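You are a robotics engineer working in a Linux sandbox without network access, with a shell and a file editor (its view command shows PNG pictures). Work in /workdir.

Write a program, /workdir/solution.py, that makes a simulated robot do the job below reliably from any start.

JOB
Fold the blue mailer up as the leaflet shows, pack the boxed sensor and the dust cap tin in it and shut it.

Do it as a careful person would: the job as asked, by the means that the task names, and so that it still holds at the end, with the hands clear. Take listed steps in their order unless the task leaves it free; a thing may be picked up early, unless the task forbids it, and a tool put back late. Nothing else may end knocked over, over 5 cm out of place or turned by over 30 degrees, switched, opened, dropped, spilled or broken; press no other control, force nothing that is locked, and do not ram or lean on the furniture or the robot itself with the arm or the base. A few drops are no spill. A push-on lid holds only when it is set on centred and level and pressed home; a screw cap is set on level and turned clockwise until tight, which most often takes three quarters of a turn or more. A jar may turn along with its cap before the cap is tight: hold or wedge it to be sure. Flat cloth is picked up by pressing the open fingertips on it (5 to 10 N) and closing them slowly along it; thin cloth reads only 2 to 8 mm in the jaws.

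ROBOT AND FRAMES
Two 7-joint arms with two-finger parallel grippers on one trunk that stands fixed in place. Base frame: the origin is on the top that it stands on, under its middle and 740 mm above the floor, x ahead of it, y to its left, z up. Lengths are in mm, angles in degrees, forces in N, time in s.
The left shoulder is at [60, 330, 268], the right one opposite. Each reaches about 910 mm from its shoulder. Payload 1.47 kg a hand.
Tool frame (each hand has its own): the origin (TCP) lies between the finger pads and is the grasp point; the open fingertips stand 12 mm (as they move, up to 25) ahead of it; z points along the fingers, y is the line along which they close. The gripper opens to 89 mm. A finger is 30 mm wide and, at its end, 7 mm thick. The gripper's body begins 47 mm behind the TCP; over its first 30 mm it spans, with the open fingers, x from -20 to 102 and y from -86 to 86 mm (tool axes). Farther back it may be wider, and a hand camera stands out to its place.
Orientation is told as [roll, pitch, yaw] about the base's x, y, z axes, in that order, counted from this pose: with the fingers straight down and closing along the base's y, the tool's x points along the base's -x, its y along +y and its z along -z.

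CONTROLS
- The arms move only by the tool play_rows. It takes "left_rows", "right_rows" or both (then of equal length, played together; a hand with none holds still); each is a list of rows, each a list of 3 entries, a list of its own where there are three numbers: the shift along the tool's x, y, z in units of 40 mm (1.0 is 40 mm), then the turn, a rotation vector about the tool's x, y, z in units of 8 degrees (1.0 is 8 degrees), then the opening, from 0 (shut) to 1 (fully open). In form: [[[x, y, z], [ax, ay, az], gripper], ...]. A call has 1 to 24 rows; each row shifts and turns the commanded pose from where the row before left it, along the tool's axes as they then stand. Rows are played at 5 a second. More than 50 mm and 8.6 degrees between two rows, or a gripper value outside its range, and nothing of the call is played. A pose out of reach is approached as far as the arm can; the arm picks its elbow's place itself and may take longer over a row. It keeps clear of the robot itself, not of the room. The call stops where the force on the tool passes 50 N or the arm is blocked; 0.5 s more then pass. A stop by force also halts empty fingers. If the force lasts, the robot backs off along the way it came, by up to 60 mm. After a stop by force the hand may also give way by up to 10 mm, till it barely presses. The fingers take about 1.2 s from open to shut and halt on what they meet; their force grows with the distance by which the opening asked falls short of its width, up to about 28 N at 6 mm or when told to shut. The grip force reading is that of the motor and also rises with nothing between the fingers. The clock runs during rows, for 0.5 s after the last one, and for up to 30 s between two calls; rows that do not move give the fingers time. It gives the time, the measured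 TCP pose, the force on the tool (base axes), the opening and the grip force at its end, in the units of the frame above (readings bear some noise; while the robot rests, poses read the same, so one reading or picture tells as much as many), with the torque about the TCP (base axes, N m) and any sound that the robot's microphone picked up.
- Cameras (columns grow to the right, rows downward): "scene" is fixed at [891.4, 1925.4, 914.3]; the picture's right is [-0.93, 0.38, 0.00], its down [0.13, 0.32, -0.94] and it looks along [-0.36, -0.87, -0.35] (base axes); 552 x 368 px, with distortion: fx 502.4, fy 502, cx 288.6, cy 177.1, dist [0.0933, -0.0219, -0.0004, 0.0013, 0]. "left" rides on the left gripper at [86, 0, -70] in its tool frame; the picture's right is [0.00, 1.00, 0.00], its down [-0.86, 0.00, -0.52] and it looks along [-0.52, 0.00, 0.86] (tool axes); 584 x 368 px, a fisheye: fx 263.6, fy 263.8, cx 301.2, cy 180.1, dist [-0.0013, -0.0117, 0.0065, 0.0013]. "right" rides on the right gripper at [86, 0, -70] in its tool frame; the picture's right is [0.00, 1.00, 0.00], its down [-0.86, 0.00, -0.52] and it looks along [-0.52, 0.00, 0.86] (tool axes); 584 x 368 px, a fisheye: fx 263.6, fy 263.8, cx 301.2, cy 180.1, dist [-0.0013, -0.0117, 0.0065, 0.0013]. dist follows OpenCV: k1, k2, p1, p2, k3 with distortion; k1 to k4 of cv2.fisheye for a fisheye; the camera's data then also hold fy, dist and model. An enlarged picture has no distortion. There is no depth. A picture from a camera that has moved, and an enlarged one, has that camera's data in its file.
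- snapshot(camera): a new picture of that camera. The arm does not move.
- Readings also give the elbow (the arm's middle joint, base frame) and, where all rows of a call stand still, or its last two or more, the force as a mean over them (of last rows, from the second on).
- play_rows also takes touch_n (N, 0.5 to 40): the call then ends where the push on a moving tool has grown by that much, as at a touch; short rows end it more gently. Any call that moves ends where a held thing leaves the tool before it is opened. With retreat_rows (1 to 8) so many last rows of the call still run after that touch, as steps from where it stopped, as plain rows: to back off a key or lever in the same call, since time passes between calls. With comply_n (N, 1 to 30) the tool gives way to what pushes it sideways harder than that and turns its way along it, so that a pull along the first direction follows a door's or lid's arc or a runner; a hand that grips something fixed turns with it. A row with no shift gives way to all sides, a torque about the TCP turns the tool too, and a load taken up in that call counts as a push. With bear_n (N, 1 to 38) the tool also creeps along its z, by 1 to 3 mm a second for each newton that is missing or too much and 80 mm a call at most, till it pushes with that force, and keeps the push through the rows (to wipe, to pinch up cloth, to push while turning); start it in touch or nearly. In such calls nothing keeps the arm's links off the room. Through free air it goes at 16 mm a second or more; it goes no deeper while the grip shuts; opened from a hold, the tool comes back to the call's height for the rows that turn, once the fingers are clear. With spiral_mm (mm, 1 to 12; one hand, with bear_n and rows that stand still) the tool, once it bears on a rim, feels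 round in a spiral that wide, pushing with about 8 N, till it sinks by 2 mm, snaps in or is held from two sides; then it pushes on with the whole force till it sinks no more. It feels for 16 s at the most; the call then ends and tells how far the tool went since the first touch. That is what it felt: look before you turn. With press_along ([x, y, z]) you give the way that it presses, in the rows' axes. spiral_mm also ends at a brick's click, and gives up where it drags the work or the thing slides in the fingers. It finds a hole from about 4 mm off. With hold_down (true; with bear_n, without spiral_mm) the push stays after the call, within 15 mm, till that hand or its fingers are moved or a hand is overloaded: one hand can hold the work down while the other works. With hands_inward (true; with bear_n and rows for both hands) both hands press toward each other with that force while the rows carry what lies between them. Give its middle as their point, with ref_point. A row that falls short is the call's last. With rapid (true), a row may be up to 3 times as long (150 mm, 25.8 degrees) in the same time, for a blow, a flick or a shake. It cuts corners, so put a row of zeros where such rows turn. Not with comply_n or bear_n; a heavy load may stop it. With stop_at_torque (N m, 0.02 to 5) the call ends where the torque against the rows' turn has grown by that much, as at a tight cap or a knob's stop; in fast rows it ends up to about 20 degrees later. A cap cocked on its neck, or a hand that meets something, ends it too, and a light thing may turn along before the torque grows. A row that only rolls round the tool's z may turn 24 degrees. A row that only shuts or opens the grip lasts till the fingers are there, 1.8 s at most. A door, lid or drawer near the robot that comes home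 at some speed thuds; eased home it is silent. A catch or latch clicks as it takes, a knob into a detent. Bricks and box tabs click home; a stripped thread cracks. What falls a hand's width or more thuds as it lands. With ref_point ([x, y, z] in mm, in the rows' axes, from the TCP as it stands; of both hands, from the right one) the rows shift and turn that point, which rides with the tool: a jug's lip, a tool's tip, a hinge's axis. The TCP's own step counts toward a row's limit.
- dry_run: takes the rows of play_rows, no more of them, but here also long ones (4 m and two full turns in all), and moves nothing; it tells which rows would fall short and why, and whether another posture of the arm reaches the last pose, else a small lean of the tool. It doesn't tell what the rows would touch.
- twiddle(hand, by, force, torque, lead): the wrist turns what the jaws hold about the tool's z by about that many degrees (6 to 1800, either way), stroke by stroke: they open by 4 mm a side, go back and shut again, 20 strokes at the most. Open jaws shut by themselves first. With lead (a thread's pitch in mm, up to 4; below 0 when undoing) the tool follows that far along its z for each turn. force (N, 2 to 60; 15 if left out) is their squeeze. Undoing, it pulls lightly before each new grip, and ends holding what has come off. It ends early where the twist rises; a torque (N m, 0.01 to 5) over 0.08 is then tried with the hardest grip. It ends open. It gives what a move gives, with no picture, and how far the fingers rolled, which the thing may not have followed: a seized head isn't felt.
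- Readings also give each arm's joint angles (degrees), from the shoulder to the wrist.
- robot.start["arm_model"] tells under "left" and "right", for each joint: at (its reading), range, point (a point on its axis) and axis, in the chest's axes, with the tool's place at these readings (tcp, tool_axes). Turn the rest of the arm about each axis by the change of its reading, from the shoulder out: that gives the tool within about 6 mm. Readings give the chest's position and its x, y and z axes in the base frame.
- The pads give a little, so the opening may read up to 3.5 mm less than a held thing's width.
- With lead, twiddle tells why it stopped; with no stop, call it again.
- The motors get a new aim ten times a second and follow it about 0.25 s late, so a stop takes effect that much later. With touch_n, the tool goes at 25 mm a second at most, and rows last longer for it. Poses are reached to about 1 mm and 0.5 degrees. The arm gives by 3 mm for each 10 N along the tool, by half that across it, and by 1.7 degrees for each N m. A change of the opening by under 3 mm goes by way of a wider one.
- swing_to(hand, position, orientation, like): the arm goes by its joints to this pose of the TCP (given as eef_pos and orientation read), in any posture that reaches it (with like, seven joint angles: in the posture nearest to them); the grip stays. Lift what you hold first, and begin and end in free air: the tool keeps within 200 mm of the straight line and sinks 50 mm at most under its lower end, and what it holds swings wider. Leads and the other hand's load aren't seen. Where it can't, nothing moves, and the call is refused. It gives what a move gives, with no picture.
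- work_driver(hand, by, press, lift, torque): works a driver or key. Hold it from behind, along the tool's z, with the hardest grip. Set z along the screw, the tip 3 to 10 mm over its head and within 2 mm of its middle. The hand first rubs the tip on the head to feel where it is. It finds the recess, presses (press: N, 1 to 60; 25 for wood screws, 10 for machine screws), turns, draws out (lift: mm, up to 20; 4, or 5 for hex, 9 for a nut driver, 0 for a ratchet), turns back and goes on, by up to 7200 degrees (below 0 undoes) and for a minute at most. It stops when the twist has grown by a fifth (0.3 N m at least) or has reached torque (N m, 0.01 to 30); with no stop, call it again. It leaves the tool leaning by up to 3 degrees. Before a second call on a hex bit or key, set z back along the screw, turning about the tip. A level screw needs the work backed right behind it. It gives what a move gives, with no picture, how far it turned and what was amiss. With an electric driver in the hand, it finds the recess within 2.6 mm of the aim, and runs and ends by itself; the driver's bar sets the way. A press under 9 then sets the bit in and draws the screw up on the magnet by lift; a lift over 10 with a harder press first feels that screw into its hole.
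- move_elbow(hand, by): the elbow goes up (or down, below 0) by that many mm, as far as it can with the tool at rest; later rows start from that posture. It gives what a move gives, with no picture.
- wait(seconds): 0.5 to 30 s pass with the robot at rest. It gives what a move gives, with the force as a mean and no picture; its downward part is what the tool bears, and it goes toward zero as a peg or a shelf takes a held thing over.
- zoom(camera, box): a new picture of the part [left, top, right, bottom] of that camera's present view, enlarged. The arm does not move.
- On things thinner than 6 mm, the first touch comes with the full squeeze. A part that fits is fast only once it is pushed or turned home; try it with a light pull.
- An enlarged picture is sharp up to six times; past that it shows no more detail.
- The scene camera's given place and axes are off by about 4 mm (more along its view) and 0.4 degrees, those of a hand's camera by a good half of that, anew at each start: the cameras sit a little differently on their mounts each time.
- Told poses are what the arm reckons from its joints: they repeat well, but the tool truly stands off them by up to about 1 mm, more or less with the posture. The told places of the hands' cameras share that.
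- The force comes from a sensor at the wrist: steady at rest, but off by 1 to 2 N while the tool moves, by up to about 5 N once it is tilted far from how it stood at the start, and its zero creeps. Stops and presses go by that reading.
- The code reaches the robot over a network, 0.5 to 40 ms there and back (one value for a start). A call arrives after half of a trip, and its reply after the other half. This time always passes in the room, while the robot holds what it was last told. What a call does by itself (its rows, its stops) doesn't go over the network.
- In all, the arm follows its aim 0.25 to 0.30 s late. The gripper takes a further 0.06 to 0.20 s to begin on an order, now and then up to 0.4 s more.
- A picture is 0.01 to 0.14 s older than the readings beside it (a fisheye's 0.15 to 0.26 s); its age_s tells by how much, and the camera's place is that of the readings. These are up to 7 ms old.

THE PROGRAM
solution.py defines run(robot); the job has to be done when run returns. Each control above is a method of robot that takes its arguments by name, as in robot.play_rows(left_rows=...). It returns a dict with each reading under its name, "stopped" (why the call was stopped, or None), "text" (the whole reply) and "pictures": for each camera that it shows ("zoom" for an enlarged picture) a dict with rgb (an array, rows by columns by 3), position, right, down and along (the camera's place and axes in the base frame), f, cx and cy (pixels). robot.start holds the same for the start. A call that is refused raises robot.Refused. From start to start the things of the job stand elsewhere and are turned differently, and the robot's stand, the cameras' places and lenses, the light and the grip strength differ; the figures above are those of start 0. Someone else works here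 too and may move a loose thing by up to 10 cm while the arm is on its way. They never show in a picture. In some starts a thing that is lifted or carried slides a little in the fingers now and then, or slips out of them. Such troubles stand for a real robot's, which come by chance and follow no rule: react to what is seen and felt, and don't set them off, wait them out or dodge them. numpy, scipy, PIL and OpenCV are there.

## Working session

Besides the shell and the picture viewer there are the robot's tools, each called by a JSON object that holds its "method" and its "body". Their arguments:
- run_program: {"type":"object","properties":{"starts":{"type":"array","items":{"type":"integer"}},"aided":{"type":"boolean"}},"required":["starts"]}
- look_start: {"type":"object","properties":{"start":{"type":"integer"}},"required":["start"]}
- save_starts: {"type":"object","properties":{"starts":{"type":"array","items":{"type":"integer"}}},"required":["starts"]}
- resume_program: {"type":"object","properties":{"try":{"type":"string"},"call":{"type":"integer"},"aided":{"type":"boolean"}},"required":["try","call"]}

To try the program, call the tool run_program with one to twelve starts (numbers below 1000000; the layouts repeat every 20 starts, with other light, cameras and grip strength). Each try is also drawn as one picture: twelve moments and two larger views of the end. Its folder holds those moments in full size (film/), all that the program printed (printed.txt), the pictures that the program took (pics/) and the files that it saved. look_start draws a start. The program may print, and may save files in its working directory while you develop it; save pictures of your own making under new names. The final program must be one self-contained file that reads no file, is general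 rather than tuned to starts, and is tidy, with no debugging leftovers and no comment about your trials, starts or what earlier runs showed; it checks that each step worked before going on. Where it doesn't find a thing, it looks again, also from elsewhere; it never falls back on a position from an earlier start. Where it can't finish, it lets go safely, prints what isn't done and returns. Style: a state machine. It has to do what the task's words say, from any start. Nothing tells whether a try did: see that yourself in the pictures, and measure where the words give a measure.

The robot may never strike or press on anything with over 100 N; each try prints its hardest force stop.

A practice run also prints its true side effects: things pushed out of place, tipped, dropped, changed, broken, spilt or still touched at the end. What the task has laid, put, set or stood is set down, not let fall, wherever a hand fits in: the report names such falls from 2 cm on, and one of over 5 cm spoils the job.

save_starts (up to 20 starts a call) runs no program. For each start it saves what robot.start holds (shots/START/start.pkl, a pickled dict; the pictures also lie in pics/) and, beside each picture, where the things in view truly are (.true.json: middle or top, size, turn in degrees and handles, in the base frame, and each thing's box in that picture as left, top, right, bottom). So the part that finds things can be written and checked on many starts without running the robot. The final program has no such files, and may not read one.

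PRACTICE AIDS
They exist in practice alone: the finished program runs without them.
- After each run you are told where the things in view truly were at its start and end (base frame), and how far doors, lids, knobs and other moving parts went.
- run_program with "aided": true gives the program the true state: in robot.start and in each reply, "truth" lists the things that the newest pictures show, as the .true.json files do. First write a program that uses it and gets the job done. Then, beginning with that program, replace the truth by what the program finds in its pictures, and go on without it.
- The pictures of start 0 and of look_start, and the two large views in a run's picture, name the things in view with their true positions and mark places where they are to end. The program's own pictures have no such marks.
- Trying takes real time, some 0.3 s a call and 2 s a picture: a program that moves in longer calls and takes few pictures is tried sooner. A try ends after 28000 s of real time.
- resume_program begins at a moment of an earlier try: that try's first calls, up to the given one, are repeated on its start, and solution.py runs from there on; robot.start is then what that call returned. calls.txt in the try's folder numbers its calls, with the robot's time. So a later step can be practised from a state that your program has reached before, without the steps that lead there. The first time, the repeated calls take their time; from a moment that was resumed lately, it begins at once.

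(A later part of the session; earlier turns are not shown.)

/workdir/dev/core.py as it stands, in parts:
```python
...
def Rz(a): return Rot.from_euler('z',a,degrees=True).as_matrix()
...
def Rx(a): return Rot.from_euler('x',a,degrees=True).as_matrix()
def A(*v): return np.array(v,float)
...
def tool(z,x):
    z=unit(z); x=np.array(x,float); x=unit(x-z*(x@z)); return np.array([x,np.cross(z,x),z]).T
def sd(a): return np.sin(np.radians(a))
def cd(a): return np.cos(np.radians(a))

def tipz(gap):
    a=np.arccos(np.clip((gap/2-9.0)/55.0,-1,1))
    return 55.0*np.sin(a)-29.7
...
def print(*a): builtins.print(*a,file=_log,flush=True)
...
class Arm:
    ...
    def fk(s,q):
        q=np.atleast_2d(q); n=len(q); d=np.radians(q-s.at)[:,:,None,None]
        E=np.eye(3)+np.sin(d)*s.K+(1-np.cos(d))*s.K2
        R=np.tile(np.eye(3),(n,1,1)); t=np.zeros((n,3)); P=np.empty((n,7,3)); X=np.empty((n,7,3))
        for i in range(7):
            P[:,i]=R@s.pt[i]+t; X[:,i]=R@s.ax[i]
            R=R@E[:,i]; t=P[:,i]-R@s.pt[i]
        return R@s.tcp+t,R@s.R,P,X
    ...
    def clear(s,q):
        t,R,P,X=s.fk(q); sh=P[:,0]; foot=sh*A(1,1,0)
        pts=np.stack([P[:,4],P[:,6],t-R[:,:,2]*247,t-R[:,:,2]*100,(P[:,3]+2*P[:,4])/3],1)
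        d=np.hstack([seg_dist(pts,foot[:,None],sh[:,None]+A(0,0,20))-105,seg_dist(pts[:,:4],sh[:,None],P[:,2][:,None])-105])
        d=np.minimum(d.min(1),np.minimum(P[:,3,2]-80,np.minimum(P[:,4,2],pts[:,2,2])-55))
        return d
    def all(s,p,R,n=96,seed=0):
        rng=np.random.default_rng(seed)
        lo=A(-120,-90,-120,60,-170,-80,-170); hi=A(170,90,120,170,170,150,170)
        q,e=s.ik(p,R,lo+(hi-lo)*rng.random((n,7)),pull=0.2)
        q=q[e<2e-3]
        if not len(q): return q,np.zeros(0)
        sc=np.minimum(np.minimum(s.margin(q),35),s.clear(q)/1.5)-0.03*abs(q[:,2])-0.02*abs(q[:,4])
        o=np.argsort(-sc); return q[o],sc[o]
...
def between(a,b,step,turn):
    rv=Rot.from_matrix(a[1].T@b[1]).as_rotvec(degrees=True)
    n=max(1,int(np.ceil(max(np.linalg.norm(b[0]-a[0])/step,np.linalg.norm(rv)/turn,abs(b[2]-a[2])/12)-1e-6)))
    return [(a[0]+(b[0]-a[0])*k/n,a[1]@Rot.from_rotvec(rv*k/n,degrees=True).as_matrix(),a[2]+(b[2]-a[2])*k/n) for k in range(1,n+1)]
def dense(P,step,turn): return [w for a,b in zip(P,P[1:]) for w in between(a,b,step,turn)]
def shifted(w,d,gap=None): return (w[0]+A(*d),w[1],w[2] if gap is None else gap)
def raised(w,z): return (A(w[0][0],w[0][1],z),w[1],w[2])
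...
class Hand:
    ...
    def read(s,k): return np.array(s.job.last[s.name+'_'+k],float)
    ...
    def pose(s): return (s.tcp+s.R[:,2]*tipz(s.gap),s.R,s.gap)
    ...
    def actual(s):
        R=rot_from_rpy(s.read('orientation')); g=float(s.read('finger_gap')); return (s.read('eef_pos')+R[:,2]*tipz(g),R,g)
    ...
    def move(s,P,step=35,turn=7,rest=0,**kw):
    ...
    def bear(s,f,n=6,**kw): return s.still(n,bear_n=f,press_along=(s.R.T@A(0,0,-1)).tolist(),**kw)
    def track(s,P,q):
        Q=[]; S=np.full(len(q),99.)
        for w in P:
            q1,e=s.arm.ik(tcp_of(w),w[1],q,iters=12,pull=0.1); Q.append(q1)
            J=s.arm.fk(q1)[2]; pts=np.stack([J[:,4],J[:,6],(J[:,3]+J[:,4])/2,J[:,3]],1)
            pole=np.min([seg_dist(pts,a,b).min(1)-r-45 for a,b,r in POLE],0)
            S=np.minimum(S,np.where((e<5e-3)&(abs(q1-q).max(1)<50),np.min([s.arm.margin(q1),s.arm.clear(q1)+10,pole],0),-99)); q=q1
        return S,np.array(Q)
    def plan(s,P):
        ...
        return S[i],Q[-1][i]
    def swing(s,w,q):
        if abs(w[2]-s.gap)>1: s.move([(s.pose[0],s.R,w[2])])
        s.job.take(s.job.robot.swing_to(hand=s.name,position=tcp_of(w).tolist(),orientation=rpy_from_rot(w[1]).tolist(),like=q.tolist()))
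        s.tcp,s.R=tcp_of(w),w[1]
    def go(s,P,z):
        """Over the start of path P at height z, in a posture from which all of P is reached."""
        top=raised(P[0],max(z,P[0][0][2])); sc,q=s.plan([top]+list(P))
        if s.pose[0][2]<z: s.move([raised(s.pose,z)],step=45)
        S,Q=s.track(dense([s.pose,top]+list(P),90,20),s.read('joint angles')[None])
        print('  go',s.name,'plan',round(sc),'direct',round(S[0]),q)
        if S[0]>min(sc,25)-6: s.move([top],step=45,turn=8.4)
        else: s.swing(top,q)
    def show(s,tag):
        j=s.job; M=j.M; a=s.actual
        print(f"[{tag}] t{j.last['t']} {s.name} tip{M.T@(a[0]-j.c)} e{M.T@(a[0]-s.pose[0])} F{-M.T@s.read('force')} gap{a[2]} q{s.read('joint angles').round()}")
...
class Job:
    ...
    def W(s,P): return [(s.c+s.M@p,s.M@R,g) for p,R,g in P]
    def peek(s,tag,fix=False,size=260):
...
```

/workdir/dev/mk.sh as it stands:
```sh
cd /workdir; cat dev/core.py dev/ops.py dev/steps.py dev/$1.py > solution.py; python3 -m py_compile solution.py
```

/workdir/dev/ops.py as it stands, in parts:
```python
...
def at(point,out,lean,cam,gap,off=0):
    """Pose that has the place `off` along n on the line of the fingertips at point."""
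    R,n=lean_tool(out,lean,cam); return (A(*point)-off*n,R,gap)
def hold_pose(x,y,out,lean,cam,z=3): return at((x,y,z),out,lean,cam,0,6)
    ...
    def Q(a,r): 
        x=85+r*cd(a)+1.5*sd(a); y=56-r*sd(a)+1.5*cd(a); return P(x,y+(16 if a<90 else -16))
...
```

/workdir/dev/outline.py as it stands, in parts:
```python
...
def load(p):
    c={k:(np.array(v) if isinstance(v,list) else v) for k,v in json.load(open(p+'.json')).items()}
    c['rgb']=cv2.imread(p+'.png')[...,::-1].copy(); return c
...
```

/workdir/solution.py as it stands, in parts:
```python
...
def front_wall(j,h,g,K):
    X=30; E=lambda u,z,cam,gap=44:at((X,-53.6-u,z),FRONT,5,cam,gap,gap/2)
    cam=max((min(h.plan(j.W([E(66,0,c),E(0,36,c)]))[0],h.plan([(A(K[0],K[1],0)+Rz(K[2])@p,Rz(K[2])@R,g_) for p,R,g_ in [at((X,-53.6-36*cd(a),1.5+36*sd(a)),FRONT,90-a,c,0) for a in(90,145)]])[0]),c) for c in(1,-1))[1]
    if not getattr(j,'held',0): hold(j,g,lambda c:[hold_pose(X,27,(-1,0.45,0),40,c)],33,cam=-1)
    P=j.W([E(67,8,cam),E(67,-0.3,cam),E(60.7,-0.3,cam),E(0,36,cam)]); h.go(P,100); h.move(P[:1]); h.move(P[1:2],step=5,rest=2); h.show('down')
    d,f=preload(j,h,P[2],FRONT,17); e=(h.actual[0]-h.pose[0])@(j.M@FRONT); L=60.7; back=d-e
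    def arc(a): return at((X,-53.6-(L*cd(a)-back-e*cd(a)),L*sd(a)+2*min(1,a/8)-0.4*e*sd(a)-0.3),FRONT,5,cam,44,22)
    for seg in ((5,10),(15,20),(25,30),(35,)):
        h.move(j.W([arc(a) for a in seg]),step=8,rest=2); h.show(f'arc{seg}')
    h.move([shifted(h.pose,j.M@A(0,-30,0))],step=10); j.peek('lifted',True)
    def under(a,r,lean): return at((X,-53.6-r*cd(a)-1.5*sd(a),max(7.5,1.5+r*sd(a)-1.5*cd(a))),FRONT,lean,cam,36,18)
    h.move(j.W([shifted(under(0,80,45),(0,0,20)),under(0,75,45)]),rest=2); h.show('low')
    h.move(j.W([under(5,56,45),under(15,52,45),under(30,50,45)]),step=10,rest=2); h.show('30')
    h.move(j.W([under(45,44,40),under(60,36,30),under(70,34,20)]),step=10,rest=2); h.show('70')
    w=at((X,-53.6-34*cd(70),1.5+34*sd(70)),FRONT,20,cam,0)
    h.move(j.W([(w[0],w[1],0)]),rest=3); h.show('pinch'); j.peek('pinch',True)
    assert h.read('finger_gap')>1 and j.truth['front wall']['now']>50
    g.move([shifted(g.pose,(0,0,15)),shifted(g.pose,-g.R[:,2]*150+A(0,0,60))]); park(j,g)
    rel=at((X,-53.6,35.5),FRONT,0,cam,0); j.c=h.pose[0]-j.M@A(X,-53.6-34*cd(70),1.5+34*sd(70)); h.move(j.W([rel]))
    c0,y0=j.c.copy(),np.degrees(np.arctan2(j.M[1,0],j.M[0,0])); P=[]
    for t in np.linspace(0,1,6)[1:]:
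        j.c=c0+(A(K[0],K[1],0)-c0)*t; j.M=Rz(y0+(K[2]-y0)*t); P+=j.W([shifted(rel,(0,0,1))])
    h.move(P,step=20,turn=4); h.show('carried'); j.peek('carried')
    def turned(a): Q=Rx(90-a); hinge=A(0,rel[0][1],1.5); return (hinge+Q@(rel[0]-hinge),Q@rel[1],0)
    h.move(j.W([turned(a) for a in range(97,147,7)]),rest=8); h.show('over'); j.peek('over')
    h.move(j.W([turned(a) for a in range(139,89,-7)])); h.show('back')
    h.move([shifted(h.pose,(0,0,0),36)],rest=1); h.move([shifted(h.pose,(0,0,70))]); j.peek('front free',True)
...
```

View /workdir/runs/018_start0/film.png

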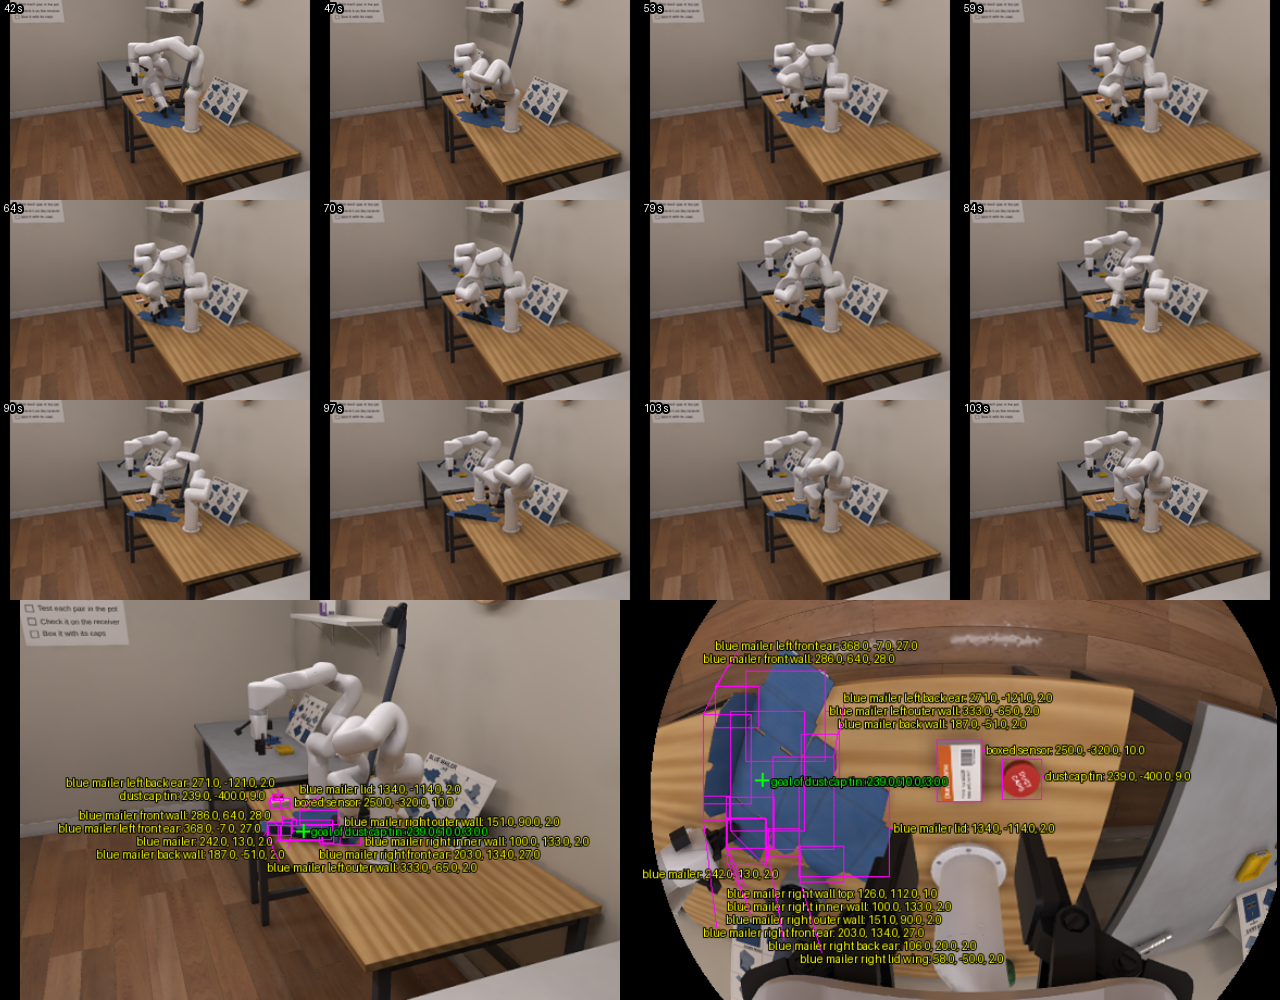

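```bash
cd /workdir; python3 - <<'E'
s=open('dev/core.py').read()
s=s.replace("lo=A(-120,-90,-120,60,-170,-80,-170); hi=A(170,90,120,170,170,150,170)","lo=A(-120,-70,-80,80,-90,0,-170); hi=A(120,60,80,170,90,140,170)")
s=s.replace("q=q[e<2e-3]\n","q=q[(e<2e-3)&(abs(q[:,4])<140)&(abs(q[:,2])<120)]\n")
a=s.index("    def swing(s,w,q):"); b=s.index("    def show(s,tag):")
s=s[:a]+'''    def go(s,P,z=0):
        """To the start of path P, not lower than z on the way, in a posture from which all of P is reached."""
        top=raised(P[0],max(z,P[0][0][2])); sc,q=s.plan([top]+list(P))
        if s.pose[0][2]<z: s.move([raised(s.pose,z)],step=45)
        q0=s.read('joint angles'); S,Q=s.track(dense([s.pose,top]+list(P),90,20),q0[None])
        print('  go',s.name,'plan',round(sc),'direct',round(S[0]),q)
        if S[0]>min(sc,25)-6: s.move([top],step=48,turn=8.4); return
        n=int(abs(q-q0).max()/20)+2; W=between((s.pose[0],s.R,top[2]),(top[0],s.R,top[2]),np.linalg.norm(top[0]-s.pose[0])/n+1e-6,99)
        T,R,_,_=s.arm.fk(q0+(q-q0)*np.linspace(0,1,len(W)+1)[1:,None])
        Wj=[(A(*(t+r[:,2]*tipz(top[2]))[:2],max(w[0][2],t[2]+r[2,2]*tipz(top[2]))),r,top[2]) for t,r,w in zip(T,R,W)]
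        s.move(Wj[:-1]+[top],step=48,turn=8.4); print('     arrived',s.read('joint angles').round())
'''+s[b:]
open('dev/core.py','w').write(s)
E
cat > dev/scan.py <<'E'
import sys,os,pickle,builtins
os.chdir('/tmp')
exec(open('/workdir/dev/geo.py').read()); G_hits=hits
exec(open('/workdir/dev/core.py').read()); exec(open('/workdir/dev/ops.py').read()); print=builtins.print
FRONT=A(0,-1,0); BACK=A(0,1,0)
class Rb: start=pickle.load(open('/workdir/shots/0/start.pkl','rb'))
J=Job(Rb)
def setK(K): J.c=A(K[0],K[1],0); J.M=Rz(K[2])
def sc(h,make,cams=(1,-1)):
    r=[h.plan(J.W(make(c)))[0] for c in cams]; return '/'.join(f'{max(v,-9):3.0f}' for v in r)
E
cat > dev/s1.py <<'E'
exec(open('/workdir/dev/scan.py').read())
L=217.4
for K in ((265,40,138),(265,40,150),(265,70,150),(265,70,165),(265,100,165),(265,60,180),(265,120,180),(265,120,150)):
    setK(K); o=[]
    o.append('over '+sc(J.L,lambda c:[at((30,-53.6-34*cd(a),1.5+34*sd(a)),FRONT,90-a,c,0) for a in(70,90,145)]))
    for x,out,lean in((125,(1,0,0),35),(135,(1,-1,0),35),(160,(1,-1.6,0),30),(190,(0,-1,0),10)):
        o.append(f'hold{x} '+sc(J.L,lambda c:[hold_pose(x,-15,out,lean,c)]))
    E=lambda a,r,lean,cam,dz=0:at((40,53.6+r*cd(a),r*sd(a)+dz),BACK,lean,cam,44,22)
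    o.append('back '+sc(J.R,lambda cam:[E(0,L+6,5,cam),E(45,L,5,cam),E(90,195,5,cam),E(150,195,30,cam)]))
    print(K,' '.join(o))
E
time python3 dev/s1.py
```

```text
keys True ['scene', 'right', 'left']
(265, 40, 138) over  22/ 23 hold125  -9/ -9 hold135   1/ -9 hold160   2/ -9 hold190   7/ -9 back  -0/ -2
(265, 40, 150) over  17/ 17 hold125   1/  4 hold135  -9/ -9 hold160  -5/ -9 hold190  10/  8 back  -9/ -9
(265, 70, 150) over  14/ 15 hold125  -3/ -1 hold135  -9/ -9 hold160  -9/ -9 hold190   5/  2 back  -2/ -5
(265, 70, 165) over   6/  7 hold125   9/ 10 hold135  -9/ -9 hold160  -9/ -9 hold190  10/  2 back  -9/ -9
(265, 100, 165) over   5/  5 hold125   4/  4 hold135  -9/ -9 hold160  -9/ -9 hold190   1/ -3 back   0/ -2
(265, 60, 180) over   2/  3 hold125  -1/  0 hold135   5/  7 hold160   7/  8 hold190   5/  4 back   1/ -2
(265, 120, 180) over  -3/ -3 hold125  17/ 18 hold135  -9/ -3 hold160  -9/ -9 hold190   6/ -1 back   9/  6
(265, 120, 150) over  11/ 11 hold125  -9/ -9 hold135  -9/ -9 hold160  -9/ -9 hold190  -3/ -3 back   8/  6
real	0m4.027s
user	0m3.593s
sys	0m0.134s
```

```bash
cd /workdir; cat > dev/s1.py <<'E'
exec(open('/workdir/dev/scan.py').read())
L=217.4
for K in [(x,y,a) for x in(255,275) for y in(100,130,160) for a in(165,180,195)]:
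    setK(K); o=[]
    o.append('pinch '+sc(J.L,lambda c:[at((30,-53.6-34*cd(a),1.5+34*sd(a)),FRONT,90-a,c,0) for a in(80,90)]))
    for x,out,lean in((125,(1,0,0),35),(125,(1,0.4,0),35),(150,(1,0,0),20)):
        o.append(f'hold{x} '+sc(J.L,lambda c:[hold_pose(x,5,out,lean,c)]))
    E=lambda a,r,lean,cam,dz=0:at((40,53.6+r*cd(a),r*sd(a)+dz),BACK,lean,cam,44,22)
    o.append('back '+sc(J.R,lambda cam:[E(0,L+6,5,cam),E(45,L,5,cam),E(90,195,5,cam),E(150,195,30,cam)]))
    o.append('back0 '+sc(J.R,lambda cam:[E(0,L+6,0,cam),E(45,L,0,cam),E(90,195,0,cam),E(150,195,10,cam)]))
    print(K,' '.join(o))
E
time python3 dev/s1.py; python3 - <<'E'
import json,glob
for n in (10,19):
    for f in glob.glob(f'/workdir/shots/{n}/pics/*scene.true.json'):
        d=json.load(open(f)); d=d['things'] if isinstance(d,dict) else d
        for t in d:
            if 'now' not in t: print(n,t)
E
```

```text
keys True ['scene', 'right', 'left']
(255, 100, 165) pinch  21/  7 hold125   9/ 10 hold125  23/ 25 hold150  -6/ 13 back  -1/ -3 back0   4/  2
(255, 100, 180) pinch  17/  2 hold125  10/ 11 hold125  -9/ -9 hold150   7/ 22 back   5/  2 back0   7/  5
(255, 100, 195) pinch  15/ -0 hold125  -9/ -9 hold125  -9/ -9 hold150  -2/ -0 back  15/ 12 back0  16/ 14
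(255, 130, 165) pinch  18/  4 hold125   3/  4 hold125  17/ 19 hold150  -9/  8 back   5/  3 back0   9/  7
(255, 130, 180) pinch  14/ -1 hold125  20/ 21 hold125   9/ 10 hold150   1/ 21 back   9/  6 back0  11/ 10
(255, 130, 195) pinch  12/ -9 hold125  -7/ -5 hold125  -9/ -9 hold150  12/ 13 back  18/ 16 back0  20/ 18
(255, 160, 165) pinch  16/  2 hold125  -1/  2 hold125  12/ 13 hold150  -9/  3 back  11/  8 back0  14/ 13
(255, 160, 180) pinch  12/ -4 hold125  14/ 15 hold125   9/  9 hold150  -5/ 16 back  13/ 11 back0  16/ 15
(255, 160, 195) pinch   9/ -9 hold125  12/ 14 hold125   1/  3 hold150   7/  8 back  23/ 20 back0  23/ 23
(275, 100, 165) pinch  21/ 10 hold125   7/  7 hold125  21/ 23 hold150  -9/ 12 back   1/ -1 back0   6/  3
(275, 100, 180) pinch  19/  6 hold125  19/ 17 hold125  -1/  1 hold150   7/ 21 back   7/  5 back0  11/  8
(275, 100, 195) pinch  15/  3 hold125  -9/ -9 hold125  -4/ -3 hold150  13/ 14 back  19/ 15 back0  19/ 17
(275, 130, 165) pinch  22/  8 hold125   0/  1 hold125  15/ 17 hold150  -9/  6 back   7/  4 back0  10/  9
(275, 130, 180) pinch  17/  3 hold125  18/ 19 hold125  14/ 14 hold150   1/ 20 back  12/  9 back0  13/ 12
(275, 130, 195) pinch  14/ -1 hold125   6/  7 hold125   2/  3 hold150  13/ 13 back  22/ 19 back0  21/ 21
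(275, 160, 165) pinch  20/  6 hold125  -3/  1 hold125  10/ 11 hold150  -9/  2 back  12/ 10 back0  15/ 14
(275, 160, 180) pinch  15/  0 hold125  12/ 13 hold125   8/ 23 hold150  -6/ 15 back  16/ 14 back0  18/ 17
(275, 160, 195) pinch  12/ -7 hold125  11/ 24 hold125  16/ 17 hold150   7/  8 back  26/ 23 back0  25/ 23
10 {'name': 'blue mailer', 'centre': [44.0, -161.0, 2.0], 'size': [176.0, 107.0, 3.0], 'yaw': -167.0, 'tilt': 0, 'foot_top_z': [0.0, 3.0], 'box': [324, 129, 392, 190]}
10 {'name': 'boxed sensor', 'centre': [250.0, 42.0, 10.0], 'size': [80.0, 52.0, 20.0], 'yaw': -131.0, 'tilt': 0, 'foot_top_z': [0.0, 20.0], 'box': [250, 139, 277, 158]}
10 {'name': 'blue mailer inside', 'top': [45.0, -165.0, 3.0], 'size': [132.0, 80.0], 'yaw': -167.0}
10 {'name': 'dust cap tin', 'centre': [65.0, 183.0, 9.0], 'size': [50.0, 50.0, 17.0], 'yaw': 28.0, 'tilt': 0, 'foot_top_z': [0.0, 17.0], 'box': [255, 215, 273, 233]}
10 {'name': 'leaflet', 'centre': [459.0, -83.0, 133.0], 'size': [420.0, 193.0, 265.0], 'yaw': -101.0, 'tilt': 0, 'foot_top_z': [0.0, 265.0], 'box': [191, -17, 327, 131]}
19 {'name': 'blue mailer', 'centre': [97.0, -155.0, 2.0], 'size': [176.0, 107.0, 3.0], 'yaw': -104.0, 'tilt': 0, 'foot_top_z': [0.0, 3.0], 'box': [276, 171, 333, 208]}
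19 {'name': 'boxed sensor', 'centre': [315.0, 148.0, 10.0], 'size': [80.0, 52.0, 20.0], 'yaw': 85.0, 'tilt': 0, 'foot_top_z': [0.0, 20.0], 'box': [180, 147, 209, 170]}
19 {'name': 'blue mailer inside', 'top': [101.0, -156.0, 3.0], 'size': [132.0, 80.0], 'yaw': -104.0}
19 {'name': 'dust cap tin', 'centre': [279.0, -5.0, 9.0], 'size': [50.0, 50.0, 17.0], 'yaw': -85.0, 'tilt': 0, 'foot_top_z': [0.0, 17.0], 'box': [235, 145, 250, 161]}
19 {'name': 'leaflet', 'centre': [567.0, -88.0, 133.0], 'size': [420.0, 193.0, 265.0], 'yaw': -78.0, 'tilt': 0, 'foot_top_z': [0.0, 265.0], 'box': [162, -16, 305, 122]}
real	0m7.672s
user	0m7.751s
sys	0m0.058s
```

View /workdir/pics/v.png

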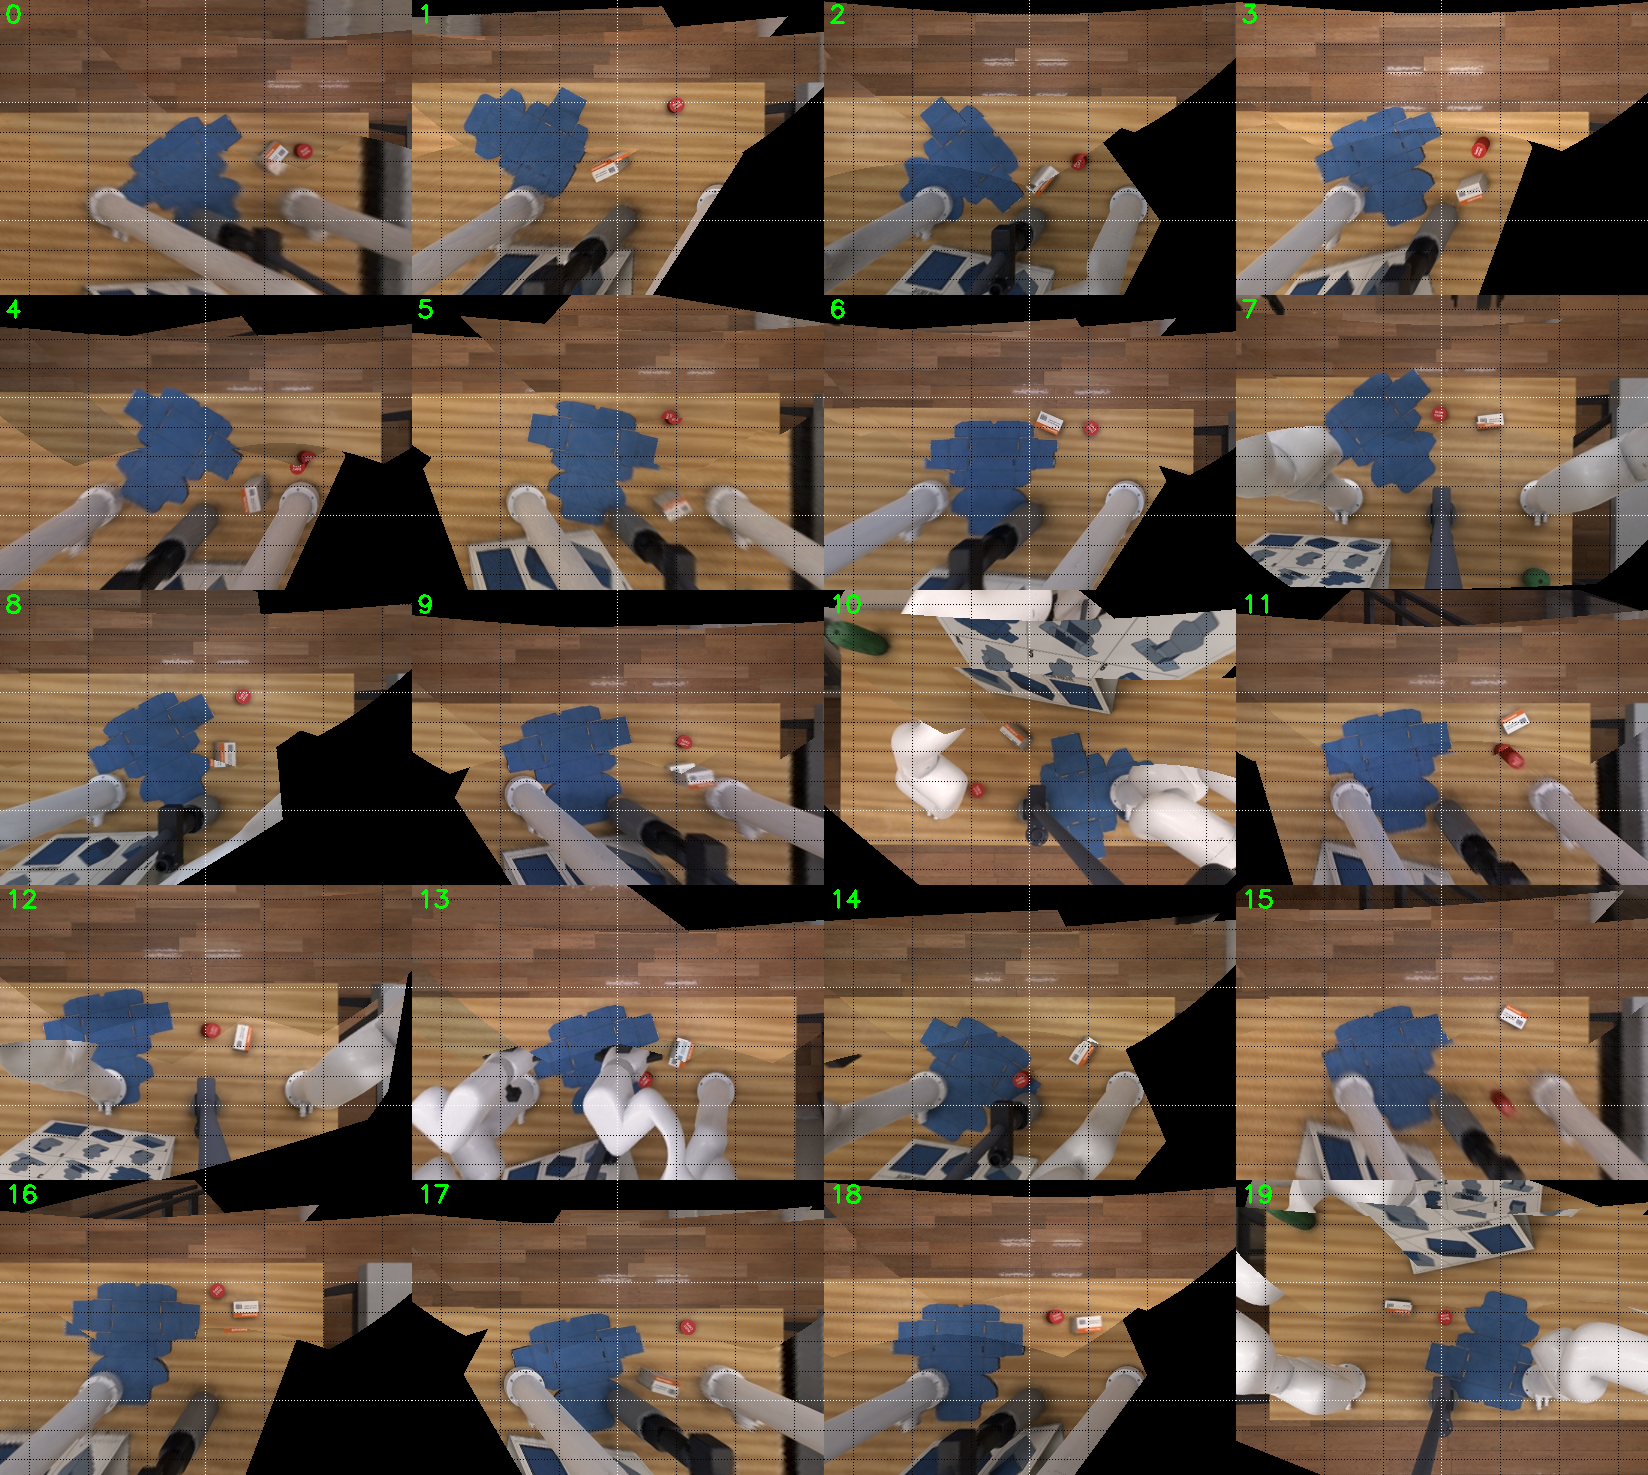

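```bash
cd /workdir; cat > dev/steps.py <<'E'
FRONT=A(0,-1,0); BACK=A(0,1,0)
def frame(K,P): M=Rz(K[2]); return [(A(K[0],K[1],0)+M@p,M@R,g) for p,R,g in P]
def best_cam(j,h,make):
    return max((h.plan(j.W(make(c)))[0],c) for c in(1,-1))[1]
def hold(j,h,make,f=30,z=120,cam=None):
    P=j.W(make(cam or best_cam(j,h,make))); h.go(P,z); h.move([shifted(P[0],(0,0,4))]); h.bear(f,7,hold_down=True); h.show('hold')
def preload(j,h,w,out,force,tries=4):
    """Slides the pad in from pose w, where it just meets the edge, till it pushes with force."""
    o=j.M@out; d=0; f0=h.read('force')@o; f=0
    for k in range(tries):
        d+=(force-f)*0.55+(1.5 if k and f<1.5 else 0)
        h.move([shifted(w,-o*d)],step=5,rest=2); f=h.read('force')@o-f0; h.show(f'preload {d:.1f} {f:.1f}')
        if abs(f-force)<0.15*force+0.7: break
    return d,f
def now(j): return (j.c[0],j.c[1],np.degrees(np.arctan2(j.M[1,0],j.M[0,0])))
def carry_path(K0,K1,rel):
    d=A(*K1)-A(*K0); d[2]=(d[2]+180)%360-180; n=int(abs(d[2])/10)+2
    return [w for t in np.linspace(0,1,n) for w in frame(A(*K0)+d*t,[rel])]
def carry(j,h,K,rel):
    h.move(carry_path(now(j),K,shifted(rel,(0,0,1)))[1:],step=25,turn=5); j.c=A(K[0],K[1],0); j.M=Rz(K[2]); h.move(j.W([rel])); h.show('carried')
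def turned(rel,a): Q=Rx(90-a); hinge=A(0,-53.6,1.5); return (hinge+Q@(rel[0]-hinge),Q@rel[1],rel[2])
def front_wall(j,h,g,K,K1):
    X=30; E=lambda u,z,cam,gap=44:at((X,-53.6-u,z),FRONT,5,cam,gap,gap/2)
    def under(a,r,lean,cam): return at((X,-53.6-r*cd(a)-1.5*sd(a),max(7.5,1.5+r*sd(a)-1.5*cd(a))),FRONT,lean,cam,36,18)
    rel=lambda cam:at((X,-53.6,35.5),FRONT,0,cam,0)
    whole=lambda c:j.W([E(67,8,c),E(50,36,c),under(0,75,45,c),rel(c)])+carry_path(now(j),K,rel(c))+frame(K,[turned(rel(c),145)])+carry_path(K,K1,rel(c))
    cam=max((h.plan(whole(c))[0],c) for c in(1,-1))[1]
    if not getattr(j,'held',0): hold(j,g,lambda c:[hold_pose(X,27,(-1,0.45,0),40,c)],33,cam=-1)
    P=j.W([E(67,8,cam),E(67,-0.3,cam),E(60.7,-0.3,cam)]); h.go(whole(cam),100); h.move(P[:1]); h.move(P[1:2],step=5,rest=2); h.show('down')
    d,f=preload(j,h,P[2],FRONT,16); e=(h.actual[0]-h.pose[0])@(j.M@FRONT); L=60.7; back=d-e
    def arc(a): return at((X,-53.6-(L*cd(a)-back-e*cd(a)),L*sd(a)+2*min(1,a/8)-0.4*e*sd(a)-0.3),FRONT,5,cam,44,22)
    h.move(j.W([arc(a) for a in range(5,36,5)]),step=8,rest=2); h.show('arc')
    h.move([shifted(h.pose,j.M@A(0,-30,0))],step=10); j.peek('lifted',True)
    h.move(j.W([shifted(under(0,80,45,cam),(0,0,20)),under(0,75,45,cam)]),rest=2); h.show('low')
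    h.move(j.W([under(*v,cam) for v in((5,56,45),(15,52,45),(30,50,45),(45,44,40),(60,36,30),(70,34,20))]),step=10,rest=2); h.show('70')
    rel=rel(cam); h.move(j.W([turned(rel,70)]),rest=3); h.show('pinch'); j.peek('pinch',True)
    assert h.read('finger_gap')>1
    g.move([shifted(g.pose,(0,0,15)),shifted(g.pose,-g.R[:,2]*150+A(0,0,60))]); park(j,g)
    h.move(j.W([rel])); carry(j,h,K,rel)
    h.move(j.W([turned(rel,a) for a in range(97,147,7)]),rest=8); h.show('over'); j.peek('over')
    h.move(j.W([turned(rel,a) for a in range(139,80,-7)])); rel=turned(rel,83); carry(j,h,K1,rel)
    h.move([shifted(h.pose,(0,0,0),36)],rest=1); h.move([shifted(h.pose,(0,0,70))]); j.peek('front free',True)
def park(j,h):
    s=1 if h is j.L else -1
    h.go([(A(330,330*s,250),tool((0,0,-1),(1,0,0)),h.gap)],250)
def back_wall(j,h,g):
    X=40; L=217.4; E=lambda a,r,lean,cam,dz=0:at((X,53.6+r*cd(a),r*sd(a)+dz),BACK,lean,cam,44,22)
    hold(j,g,lambda c:[hold_pose(128,5,(1,0,0),35,c)],33)
    path=lambda cam:[E(0,L+6,5,cam,8),E(0,L+6,5,cam,-0.3),E(0,L,5,cam,-0.3),E(45,L,5,cam),E(90,195,5,cam),E(150,195,20,cam)]
    cam=best_cam(j,h,path); P=j.W(path(cam)); h.go(P,100); h.move(P[:1]); h.move(P[1:2],step=5,rest=2); h.show('down')
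    d,f=preload(j,h,P[2],BACK,6)
    h.move(j.W([E(a,L-d,5,cam,2*min(1,a/3)) for a in(1,3,6,10)]),step=12,rest=2); h.show('10')
    h.move(j.W([E(a,L-d-k,5,cam,2) for a,k in((15,0),(20,0.5),(28,1))]),step=15,rest=2); h.show('28'); j.peek('back 28')
    h.move([shifted(h.pose,j.M@A(0,45,-20))],step=15); j.peek('back lifted',True)
    h.move(j.W([E(0,L+15,10,cam,4),E(0,L-3,10,cam,4)]),rest=2); h.show('low')
    h.move(j.W([E(a,r,10,cam) for a,r in((8,L-4),(16,L-5),(25,L-7),(35,L-9),(45,L-12))]),step=25,rest=2); h.show('45'); j.peek('back 45')
    h.move(j.W([E(55,202,10,cam),E(65,198,10,cam),E(80,195,10,cam),E(95,195,10,cam)]),step=25,rest=2); h.show('95'); j.peek('back 95')
    h.move(j.W([E(a,195,l,cam) for a,l in((110,12),(125,15),(140,20),(155,20))]),step=25,rest=8); h.show('155'); j.peek('back 155')
    h.move(j.W([E(a,195,l,cam) for a,l in((140,20),(125,15),(110,12),(95,10),(80,5),(65,5))]),step=40); h.move([shifted(h.pose,(0,0,90))]); j.peek('back free',True)
    g.move([shifted(g.pose,(0,0,15)),shifted(g.pose,-g.R[:,2]*60+A(0,0,60))])
E
cat > dev/e10.py <<'E'
def run(robot):
    j=Job(robot); j.peek('start',True); j.held=1; j.R.gap=0
    front_wall(j,j.L,j.R,(265,60,140),(270,135,180))
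    back_wall(j,j.R,j.L)
E
sh dev/mk.sh e10; sed -i 's/    assert h.read/    assert "Fake" in str(type(j.robot)) or h.read/' dev/steps.py; sh dev/mk.sh e10; python3 dev/fake.py 0; grep go /tmp/log.txt
```

```text
WARN call 1 t 2 left {'ik': -38, 'lim': -3} ['front_wall', 'go', 'move', 'play']
WARN call 2 t 3 left {'lim': -3} ['front_wall', 'move', 'play']
WARN call 3 t 4 left {'lim': -1} ['front_wall', 'move', 'play']
WARN call 7 t 10 left {'lim': -3, 'ik': -16} ['front_wall', 'move', 'play']
WARN call 8 t 13 left {'lim': -2} ['front_wall', 'move', 'play']
WARN call 17 t 30 left {'ik': -333, 'lim': -3} ['front_wall', 'move', 'play']
WARN call 19 t 33 left {'ik': -131, 'lim': -3} ['front_wall', 'move', 'play']
t 77.2 calls 49
  go left plan -102 direct -99 [ 104.8  -77.8  -66.1  159.   -59.2   84.2 -148.7]
  go right plan 28 direct -99 [  3.7 -42.1  -2.8 144.7  -1.9  77.4   2. ]
  go left plan 20 direct 6 [ 95.3  -4.1  20.8 153.7 142.1 -53.6  55.1]
  go right plan 13 direct 13 [-14.  -70.3  61.2 162.2  62.2  79.4   0.8]
```

```bash
cd /workdir; cat > dev/s1.py <<'E'
exec(open('/workdir/dev/scan.py').read()); exec(open('/workdir/dev/steps.py').read())
X=30; E=lambda u,z,cam,gap=44:at((X,-53.6-u,z),FRONT,5,cam,gap,gap/2)
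def under(a,r,lean,cam): return at((X,-53.6-r*cd(a)-1.5*sd(a),max(7.5,1.5+r*sd(a)-1.5*cd(a))),FRONT,lean,cam,36,18)
rel=lambda cam:at((X,-53.6,35.5),FRONT,0,cam,0)
K=(265,60,140);K1=(270,135,180); setK((200,81,126)); h=J.L
for c in(1,-1):
    for name,P in (('lift',J.W([E(67,8,c),E(50,36,c),under(0,75,45,c),rel(c)])),('carry',carry_path(now(J),K,rel(c))),('over',frame(K,[rel(c),turned(rel(c),145),rel(c)])),('c2',carry_path(K,K1,rel(c)))):
        s,q=h.plan(P); D=[P[0]]+dense(P,90,20); S,Q=h.track(D,q[None]); print(c,name,round(s),S); print(Q[::max(1,len(Q)//4),0].round())
E
python3 dev/s1.py; cat runs/018_start0/calls.txt | head -3; ls runs/018_start0
```

```text
keys True ['scene', 'right', 'left']
1 lift 10 [16.1]
[[-37. -73.  85. 162.  81.  80. 108.]
 [-30. -73.  77. 163.  75.  82. 113.]
 [-60. -56.  83. 154.  70.  88.  95.]
 [-95. -47. 104. 140.  62.  95.  86.]
 [-66. -46.  86. 152.  66.  83.  95.]
 [-38. -56.  76. 161.  71.  77. 108.]
 [-16. -70.  77. 165.  72.  74. 125.]]
1 carry 12 [16.1]
[[ 115.  -70.  -77.  165.  -72.   74. -135.]
 [ 117.  -67.  -79.  161.  -72.   72. -130.]
 [ 120.  -65.  -82.  156.  -72.   71. -125.]]
1 over 22 [24.7]
[[ -59.   73.   98.  156.  -76.   78. -123.]
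 [ -39.   60.   97.  152.  -75.   84. -108.]
 [ -12.   49.   85.  143.  -71.   92.  -97.]
 [  17.   48.   66.  132.  -66.  103.  -89.]
 [ -11.   41.   83.  144.  -67.   85.  -99.]
 [ -41.   47.   97.  152.  -69.   72. -111.]
 [ -61.   61.   99.  156.  -70.   67. -127.]]
1 c2 11 [16.6]
[[158. -49. -93. 140. 118. -58.  69.]
 [155. -46. -92. 143. 119. -55.  76.]
 [151. -43. -90. 146. 121. -53.  83.]
 [147. -40. -87. 149. 123. -50.  89.]
 [143. -38. -85. 151. 125. -48.  95.]
 [139. -35. -82. 153. 128. -46. 100.]]
-1 lift 12 [15.1]
[[-25. -31.  73. 165.  57.  42. -59.]
 [-16. -40.  65. 165.  56.  52. -55.]
 [-37. -15.  62. 158.  45.  54. -66.]
 [-49.  21.  57. 146.  17.  56. -56.]
 [-52. -11.  74. 155.  44.  56. -69.]
 [-30. -39.  70. 162.  61.  61. -66.]
 [-11. -56.  73. 166.  65.  61. -50.]]
-1 carry 12 [16.]
[[-15. -68.  77. 165.  72.  72. -54.]
 [-24. -66.  79. 161.  72.  71. -51.]
 [-31. -64.  82. 156.  71.  69. -46.]]
-1 over 20 [22.8]
[[-62.  57.  99. 157. -68.  63.  52.]
 [-42.  42.  98. 153. -66.  68.  67.]
 [ -8.  29.  78. 145. -61.  75.  77.]
 [ 26.  37.  56. 133. -60.  92.  86.]
 [ -3.  20.  73. 146. -55.  68.  73.]
 [-52.  20. 107. 155. -51.  50.  56.]
 [-67.  40. 103. 158. -56.  49.  45.]]
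-1 c2 7 [10.8]
[[-31. -61.  82. 156.  70.  67. -45.]
 [-28. -62.  80. 159.  70.  68. -38.]
 [-26. -63.  78. 162.  70.  68. -31.]
 [-24. -65.  76. 165.  70.  69. -24.]
 [-21. -66.  75. 168.  70.  70. -17.]
 [-19. -68.  73. 170.  70.  71.  -9.]]
1 0.0 s zoom
2 2.5 s play_rows
3 8.9 s swing_to
calls.txt
film
film.png
log.txt
pics
printed.txt
sheet.png
solution.py
```

```bash
cd /workdir; cat > dev/e11.py <<'E'
def run(robot):
    j=Job(robot); j.c=A(200,81,0); j.M=Rz(126); X=30; E=lambda u,z,cam,gap=44:at((X,-53.6-u,z),FRONT,5,cam,gap,gap/2)
    def under(a,r,lean,cam): return at((X,-53.6-r*cd(a)-1.5*sd(a),max(7.5,1.5+r*sd(a)-1.5*cd(a))),FRONT,lean,cam,36,18)
    rel=lambda cam:at((X,-53.6,35.5),FRONT,0,cam,0); K=(265,60,140);K1=(270,135,180); c=-1; log=[]
    def walk(h,P):
        for w in dense([h.pose]+[shifted(p,(0,0,30),44) for p in P],150,28):
            r=h.move([w],step=48,turn=8.4); q=h.read('joint angles'); log.append((h.name,h.tcp,h.R,q))
            print(h.name[0],r['t'],h.pose[0].round(),q.round(),h.arm.clear(q[None]).round())
    h=j.L
    walk(h,[(A(330,180,200),Rz(-60)@tool((0,0,-1),(-1,0,0)),44),(A(300,180,150),Rz(-130)@tool((0,0,-1),(-1,0,0)),44)][:0])
    print('cam dir',j.W([rel(c)])[0][1][:,0])
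    walk(h,j.W([E(67,60,c),E(67,8,c),E(50,36,c),under(0,75,45,c),rel(c)])+frame(K,[rel(c),turned(rel(c),145),rel(c)])+frame(K1,[rel(c),shifted(rel(c),(0,0,80)),shifted(hold_pose(128,5,(1,0,0),35,1),(0,0,80)),hold_pose(128,5,(1,0,0),35,1)]))
    h=j.R; L=217.4; E=lambda a,r,lean,cam,dz=0:at((40,53.6+r*cd(a),r*sd(a)+dz),BACK,lean,cam,44,22)
    P=frame(K1,[E(0,L+6,5,1,80),E(0,L,5,1),E(45,L,5,1),E(90,195,5,1),E(150,195,20,1)]); print('cam dir',P[0][1][:,0])
    walk(h,P)
    r=robot.dry_run(right_rows=[[[0,0,0],[0,0,20],0.5],[[0,0,0],[0,0,20],0.5]]); print(r.keys(),r['text'])
    import pickle; pickle.dump(log,open('qlog.pkl','wb'))
E
sh dev/mk.sh e11; python3 dev/fake.py 0 2>&1 | head -20; grep cam /tmp/log.txt
```

```text
WARN call 23 t 27 left {'lim': -2} ['walk', 'move', 'play']
Traceback (most recent call last):
  File "/workdir/dev/fake.py", line 43, in <module>
    G['Job'].fix=fix; G['preload']=lambda j,h,w,out,force,**k:(force*0.75,force); r=Fake(int(sys.argv[1])); G['run'](r); builtins.print('t',r.t,'calls',r.n)
                                                                                                            ~~~~~~~~^^^
  File "<string>", line 294, in run
AttributeError: 'Fake' object has no attribute 'dry_run'
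cam dir [ 0.6 -0.8  0. ]
cam dir [ 1. -0.  0.]
```

{"method": "run_program", "body": {"starts": [0], "aided": true}}

```text
start 0: the program ran to its end; ended at 51 s after 39 calls; force stops 0; side effects: none; picture: runs/019_start0/film.png
truly, at the start (base frame, mm): blue mailer middle [199.0, 81.0, 2.0], turned 126.0 degrees; boxed sensor middle [225.0, -218.0, 10.0], turned -41.0 degrees; blue mailer inside top [196.0, 79.0, 3.0], turned 126.0 degrees; dust cap tin middle [240.0, -320.0, 9.0], turned -59.0 degrees; blue mailer left front ear middle [330.0, 42.0, 2.0], turned to -0.0 degrees (shut 90.0, open 0.0); blue mailer left wall top middle [289.0, -42.0, 2.0], turned to 0.0 degrees (shut 90.0, open 0.0); blue mailer left outer wall middle [269.0, -15.0, 2.0], turned to -0.0 degrees (shut 90.0, open 0.0); blue mailer left inner wall middle [309.0, -69.0, 2.0], turned to 0.0 degrees (shut 90.0, open 0.0); blue mailer front wall middle [267.0, 131.0, 2.0], turned to 0.0 degrees (shut 90.0, open 0.0); blue mailer left back ear middle [196.0, -55.0, 2.0], turned to 0.0 degrees (shut 90.0, open 0.0); blue mailer back wall middle [131.0, 32.0, 2.0], turned to -0.0 degrees (shut 90.0, open 0.0); blue mailer right front ear middle [202.0, 218.0, 2.0], turned to -0.0 degrees (shut 90.0, open 0.0); blue mailer right outer wall middle [129.0, 178.0, 2.0], turned to -0.0 degrees (shut 90.0, open 0.0); blue mailer left lid wing middle [123.0, -97.0, 2.0], turned to 0.0 degrees (shut 90.0, open 0.0); blue mailer right wall top middle [110.0, 205.0, 2.0], turned to 0.0 degrees (shut 90.0, open 0.0); blue mailer lid middle [65.0, -16.0, 2.0], turned to -0.0 degrees (shut 90.0, open 0.0)
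truly, at the end (base frame, mm): blue mailer middle [199.0, 81.0, 2.0], turned 126.0 degrees; boxed sensor middle [225.0, -218.0, 10.0], turned -41.0 degrees; blue mailer inside top [196.0, 79.0, 3.0], turned 126.0 degrees; dust cap tin middle [240.0, -320.0, 9.0], turned -59.0 degrees; blue mailer right outer wall middle [129.0, 178.0, 2.0], turned to -0.0 degrees (shut 90.0, open 0.0); blue mailer right back ear middle [69.0, 121.0, 2.0], turned to 0.0 degrees (shut 90.0, open 0.0); blue mailer right wall top middle [110.0, 205.0, 2.0], turned to 0.0 degrees (shut 90.0, open 0.0); blue mailer back wall middle [131.0, 32.0, 2.0], turned to -0.0 degrees (shut 90.0, open 0.0); blue mailer right inner wall middle [90.0, 232.0, 2.0], turned to 0.0 degrees (shut 90.0, open 0.0); blue mailer right front ear middle [202.0, 218.0, 2.0], turned to -0.0 degrees (shut 90.0, open 0.0); blue mailer front wall middle [267.0, 131.0, 2.0], turned to 0.0 degrees (shut 90.0, open 0.0); blue mailer right lid wing middle [6.0, 64.0, 2.0], turned to 0.0 degrees (shut 90.0, open 0.0); blue mailer lid middle [65.0, -16.0, 2.0], turned to -0.0 degrees (shut 90.0, open 0.0); blue mailer left back ear middle [196.0, -55.0, 2.0], turned to 0.0 degrees (shut 90.0, open 0.0); blue mailer left outer wall middle [269.0, -15.0, 2.0], turned to -0.0 degrees (shut 90.0, open 0.0); blue mailer left front ear middle [330.0, 42.0, 2.0], turned to -0.0 degrees (shut 90.0, open 0.0)
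truly, parts that move: blue mailer left front ear turns from 90 (shut) to 0 (open) degrees: -0 at the start, -0 to -0 on the way, -0 at the end; blue mailer left wall top turns from 90 (shut) to 0 (open) degrees: 0 at the start, 0 to 0 on the way, 0 at the end; blue mailer left outer wall turns from 90 (shut) to 0 (open) degrees: -0 at the start, -0 to -0 on the way, -0 at the end; blue mailer left inner wall turns from 90 (shut) to 0 (open) degrees: 0 at the start, 0 to 0 on the way, 0 at the end; blue mailer front wall turns from 90 (shut) to 0 (open) degrees: 0 at the start, 0 to 0 on the way, 0 at the end; blue mailer left back ear turns from 90 (shut) to 0 (open) degrees: 0 at the start, 0 to 0 on the way, 0 at the end; blue mailer back wall turns from 90 (shut) to 0 (open) degrees: -0 at the start, -0 to -0 on the way, -0 at the end; blue mailer right front ear turns from 90 (shut) to 0 (open) degrees: -0 at the start, -0 to -0 on the way, -0 at the end
```

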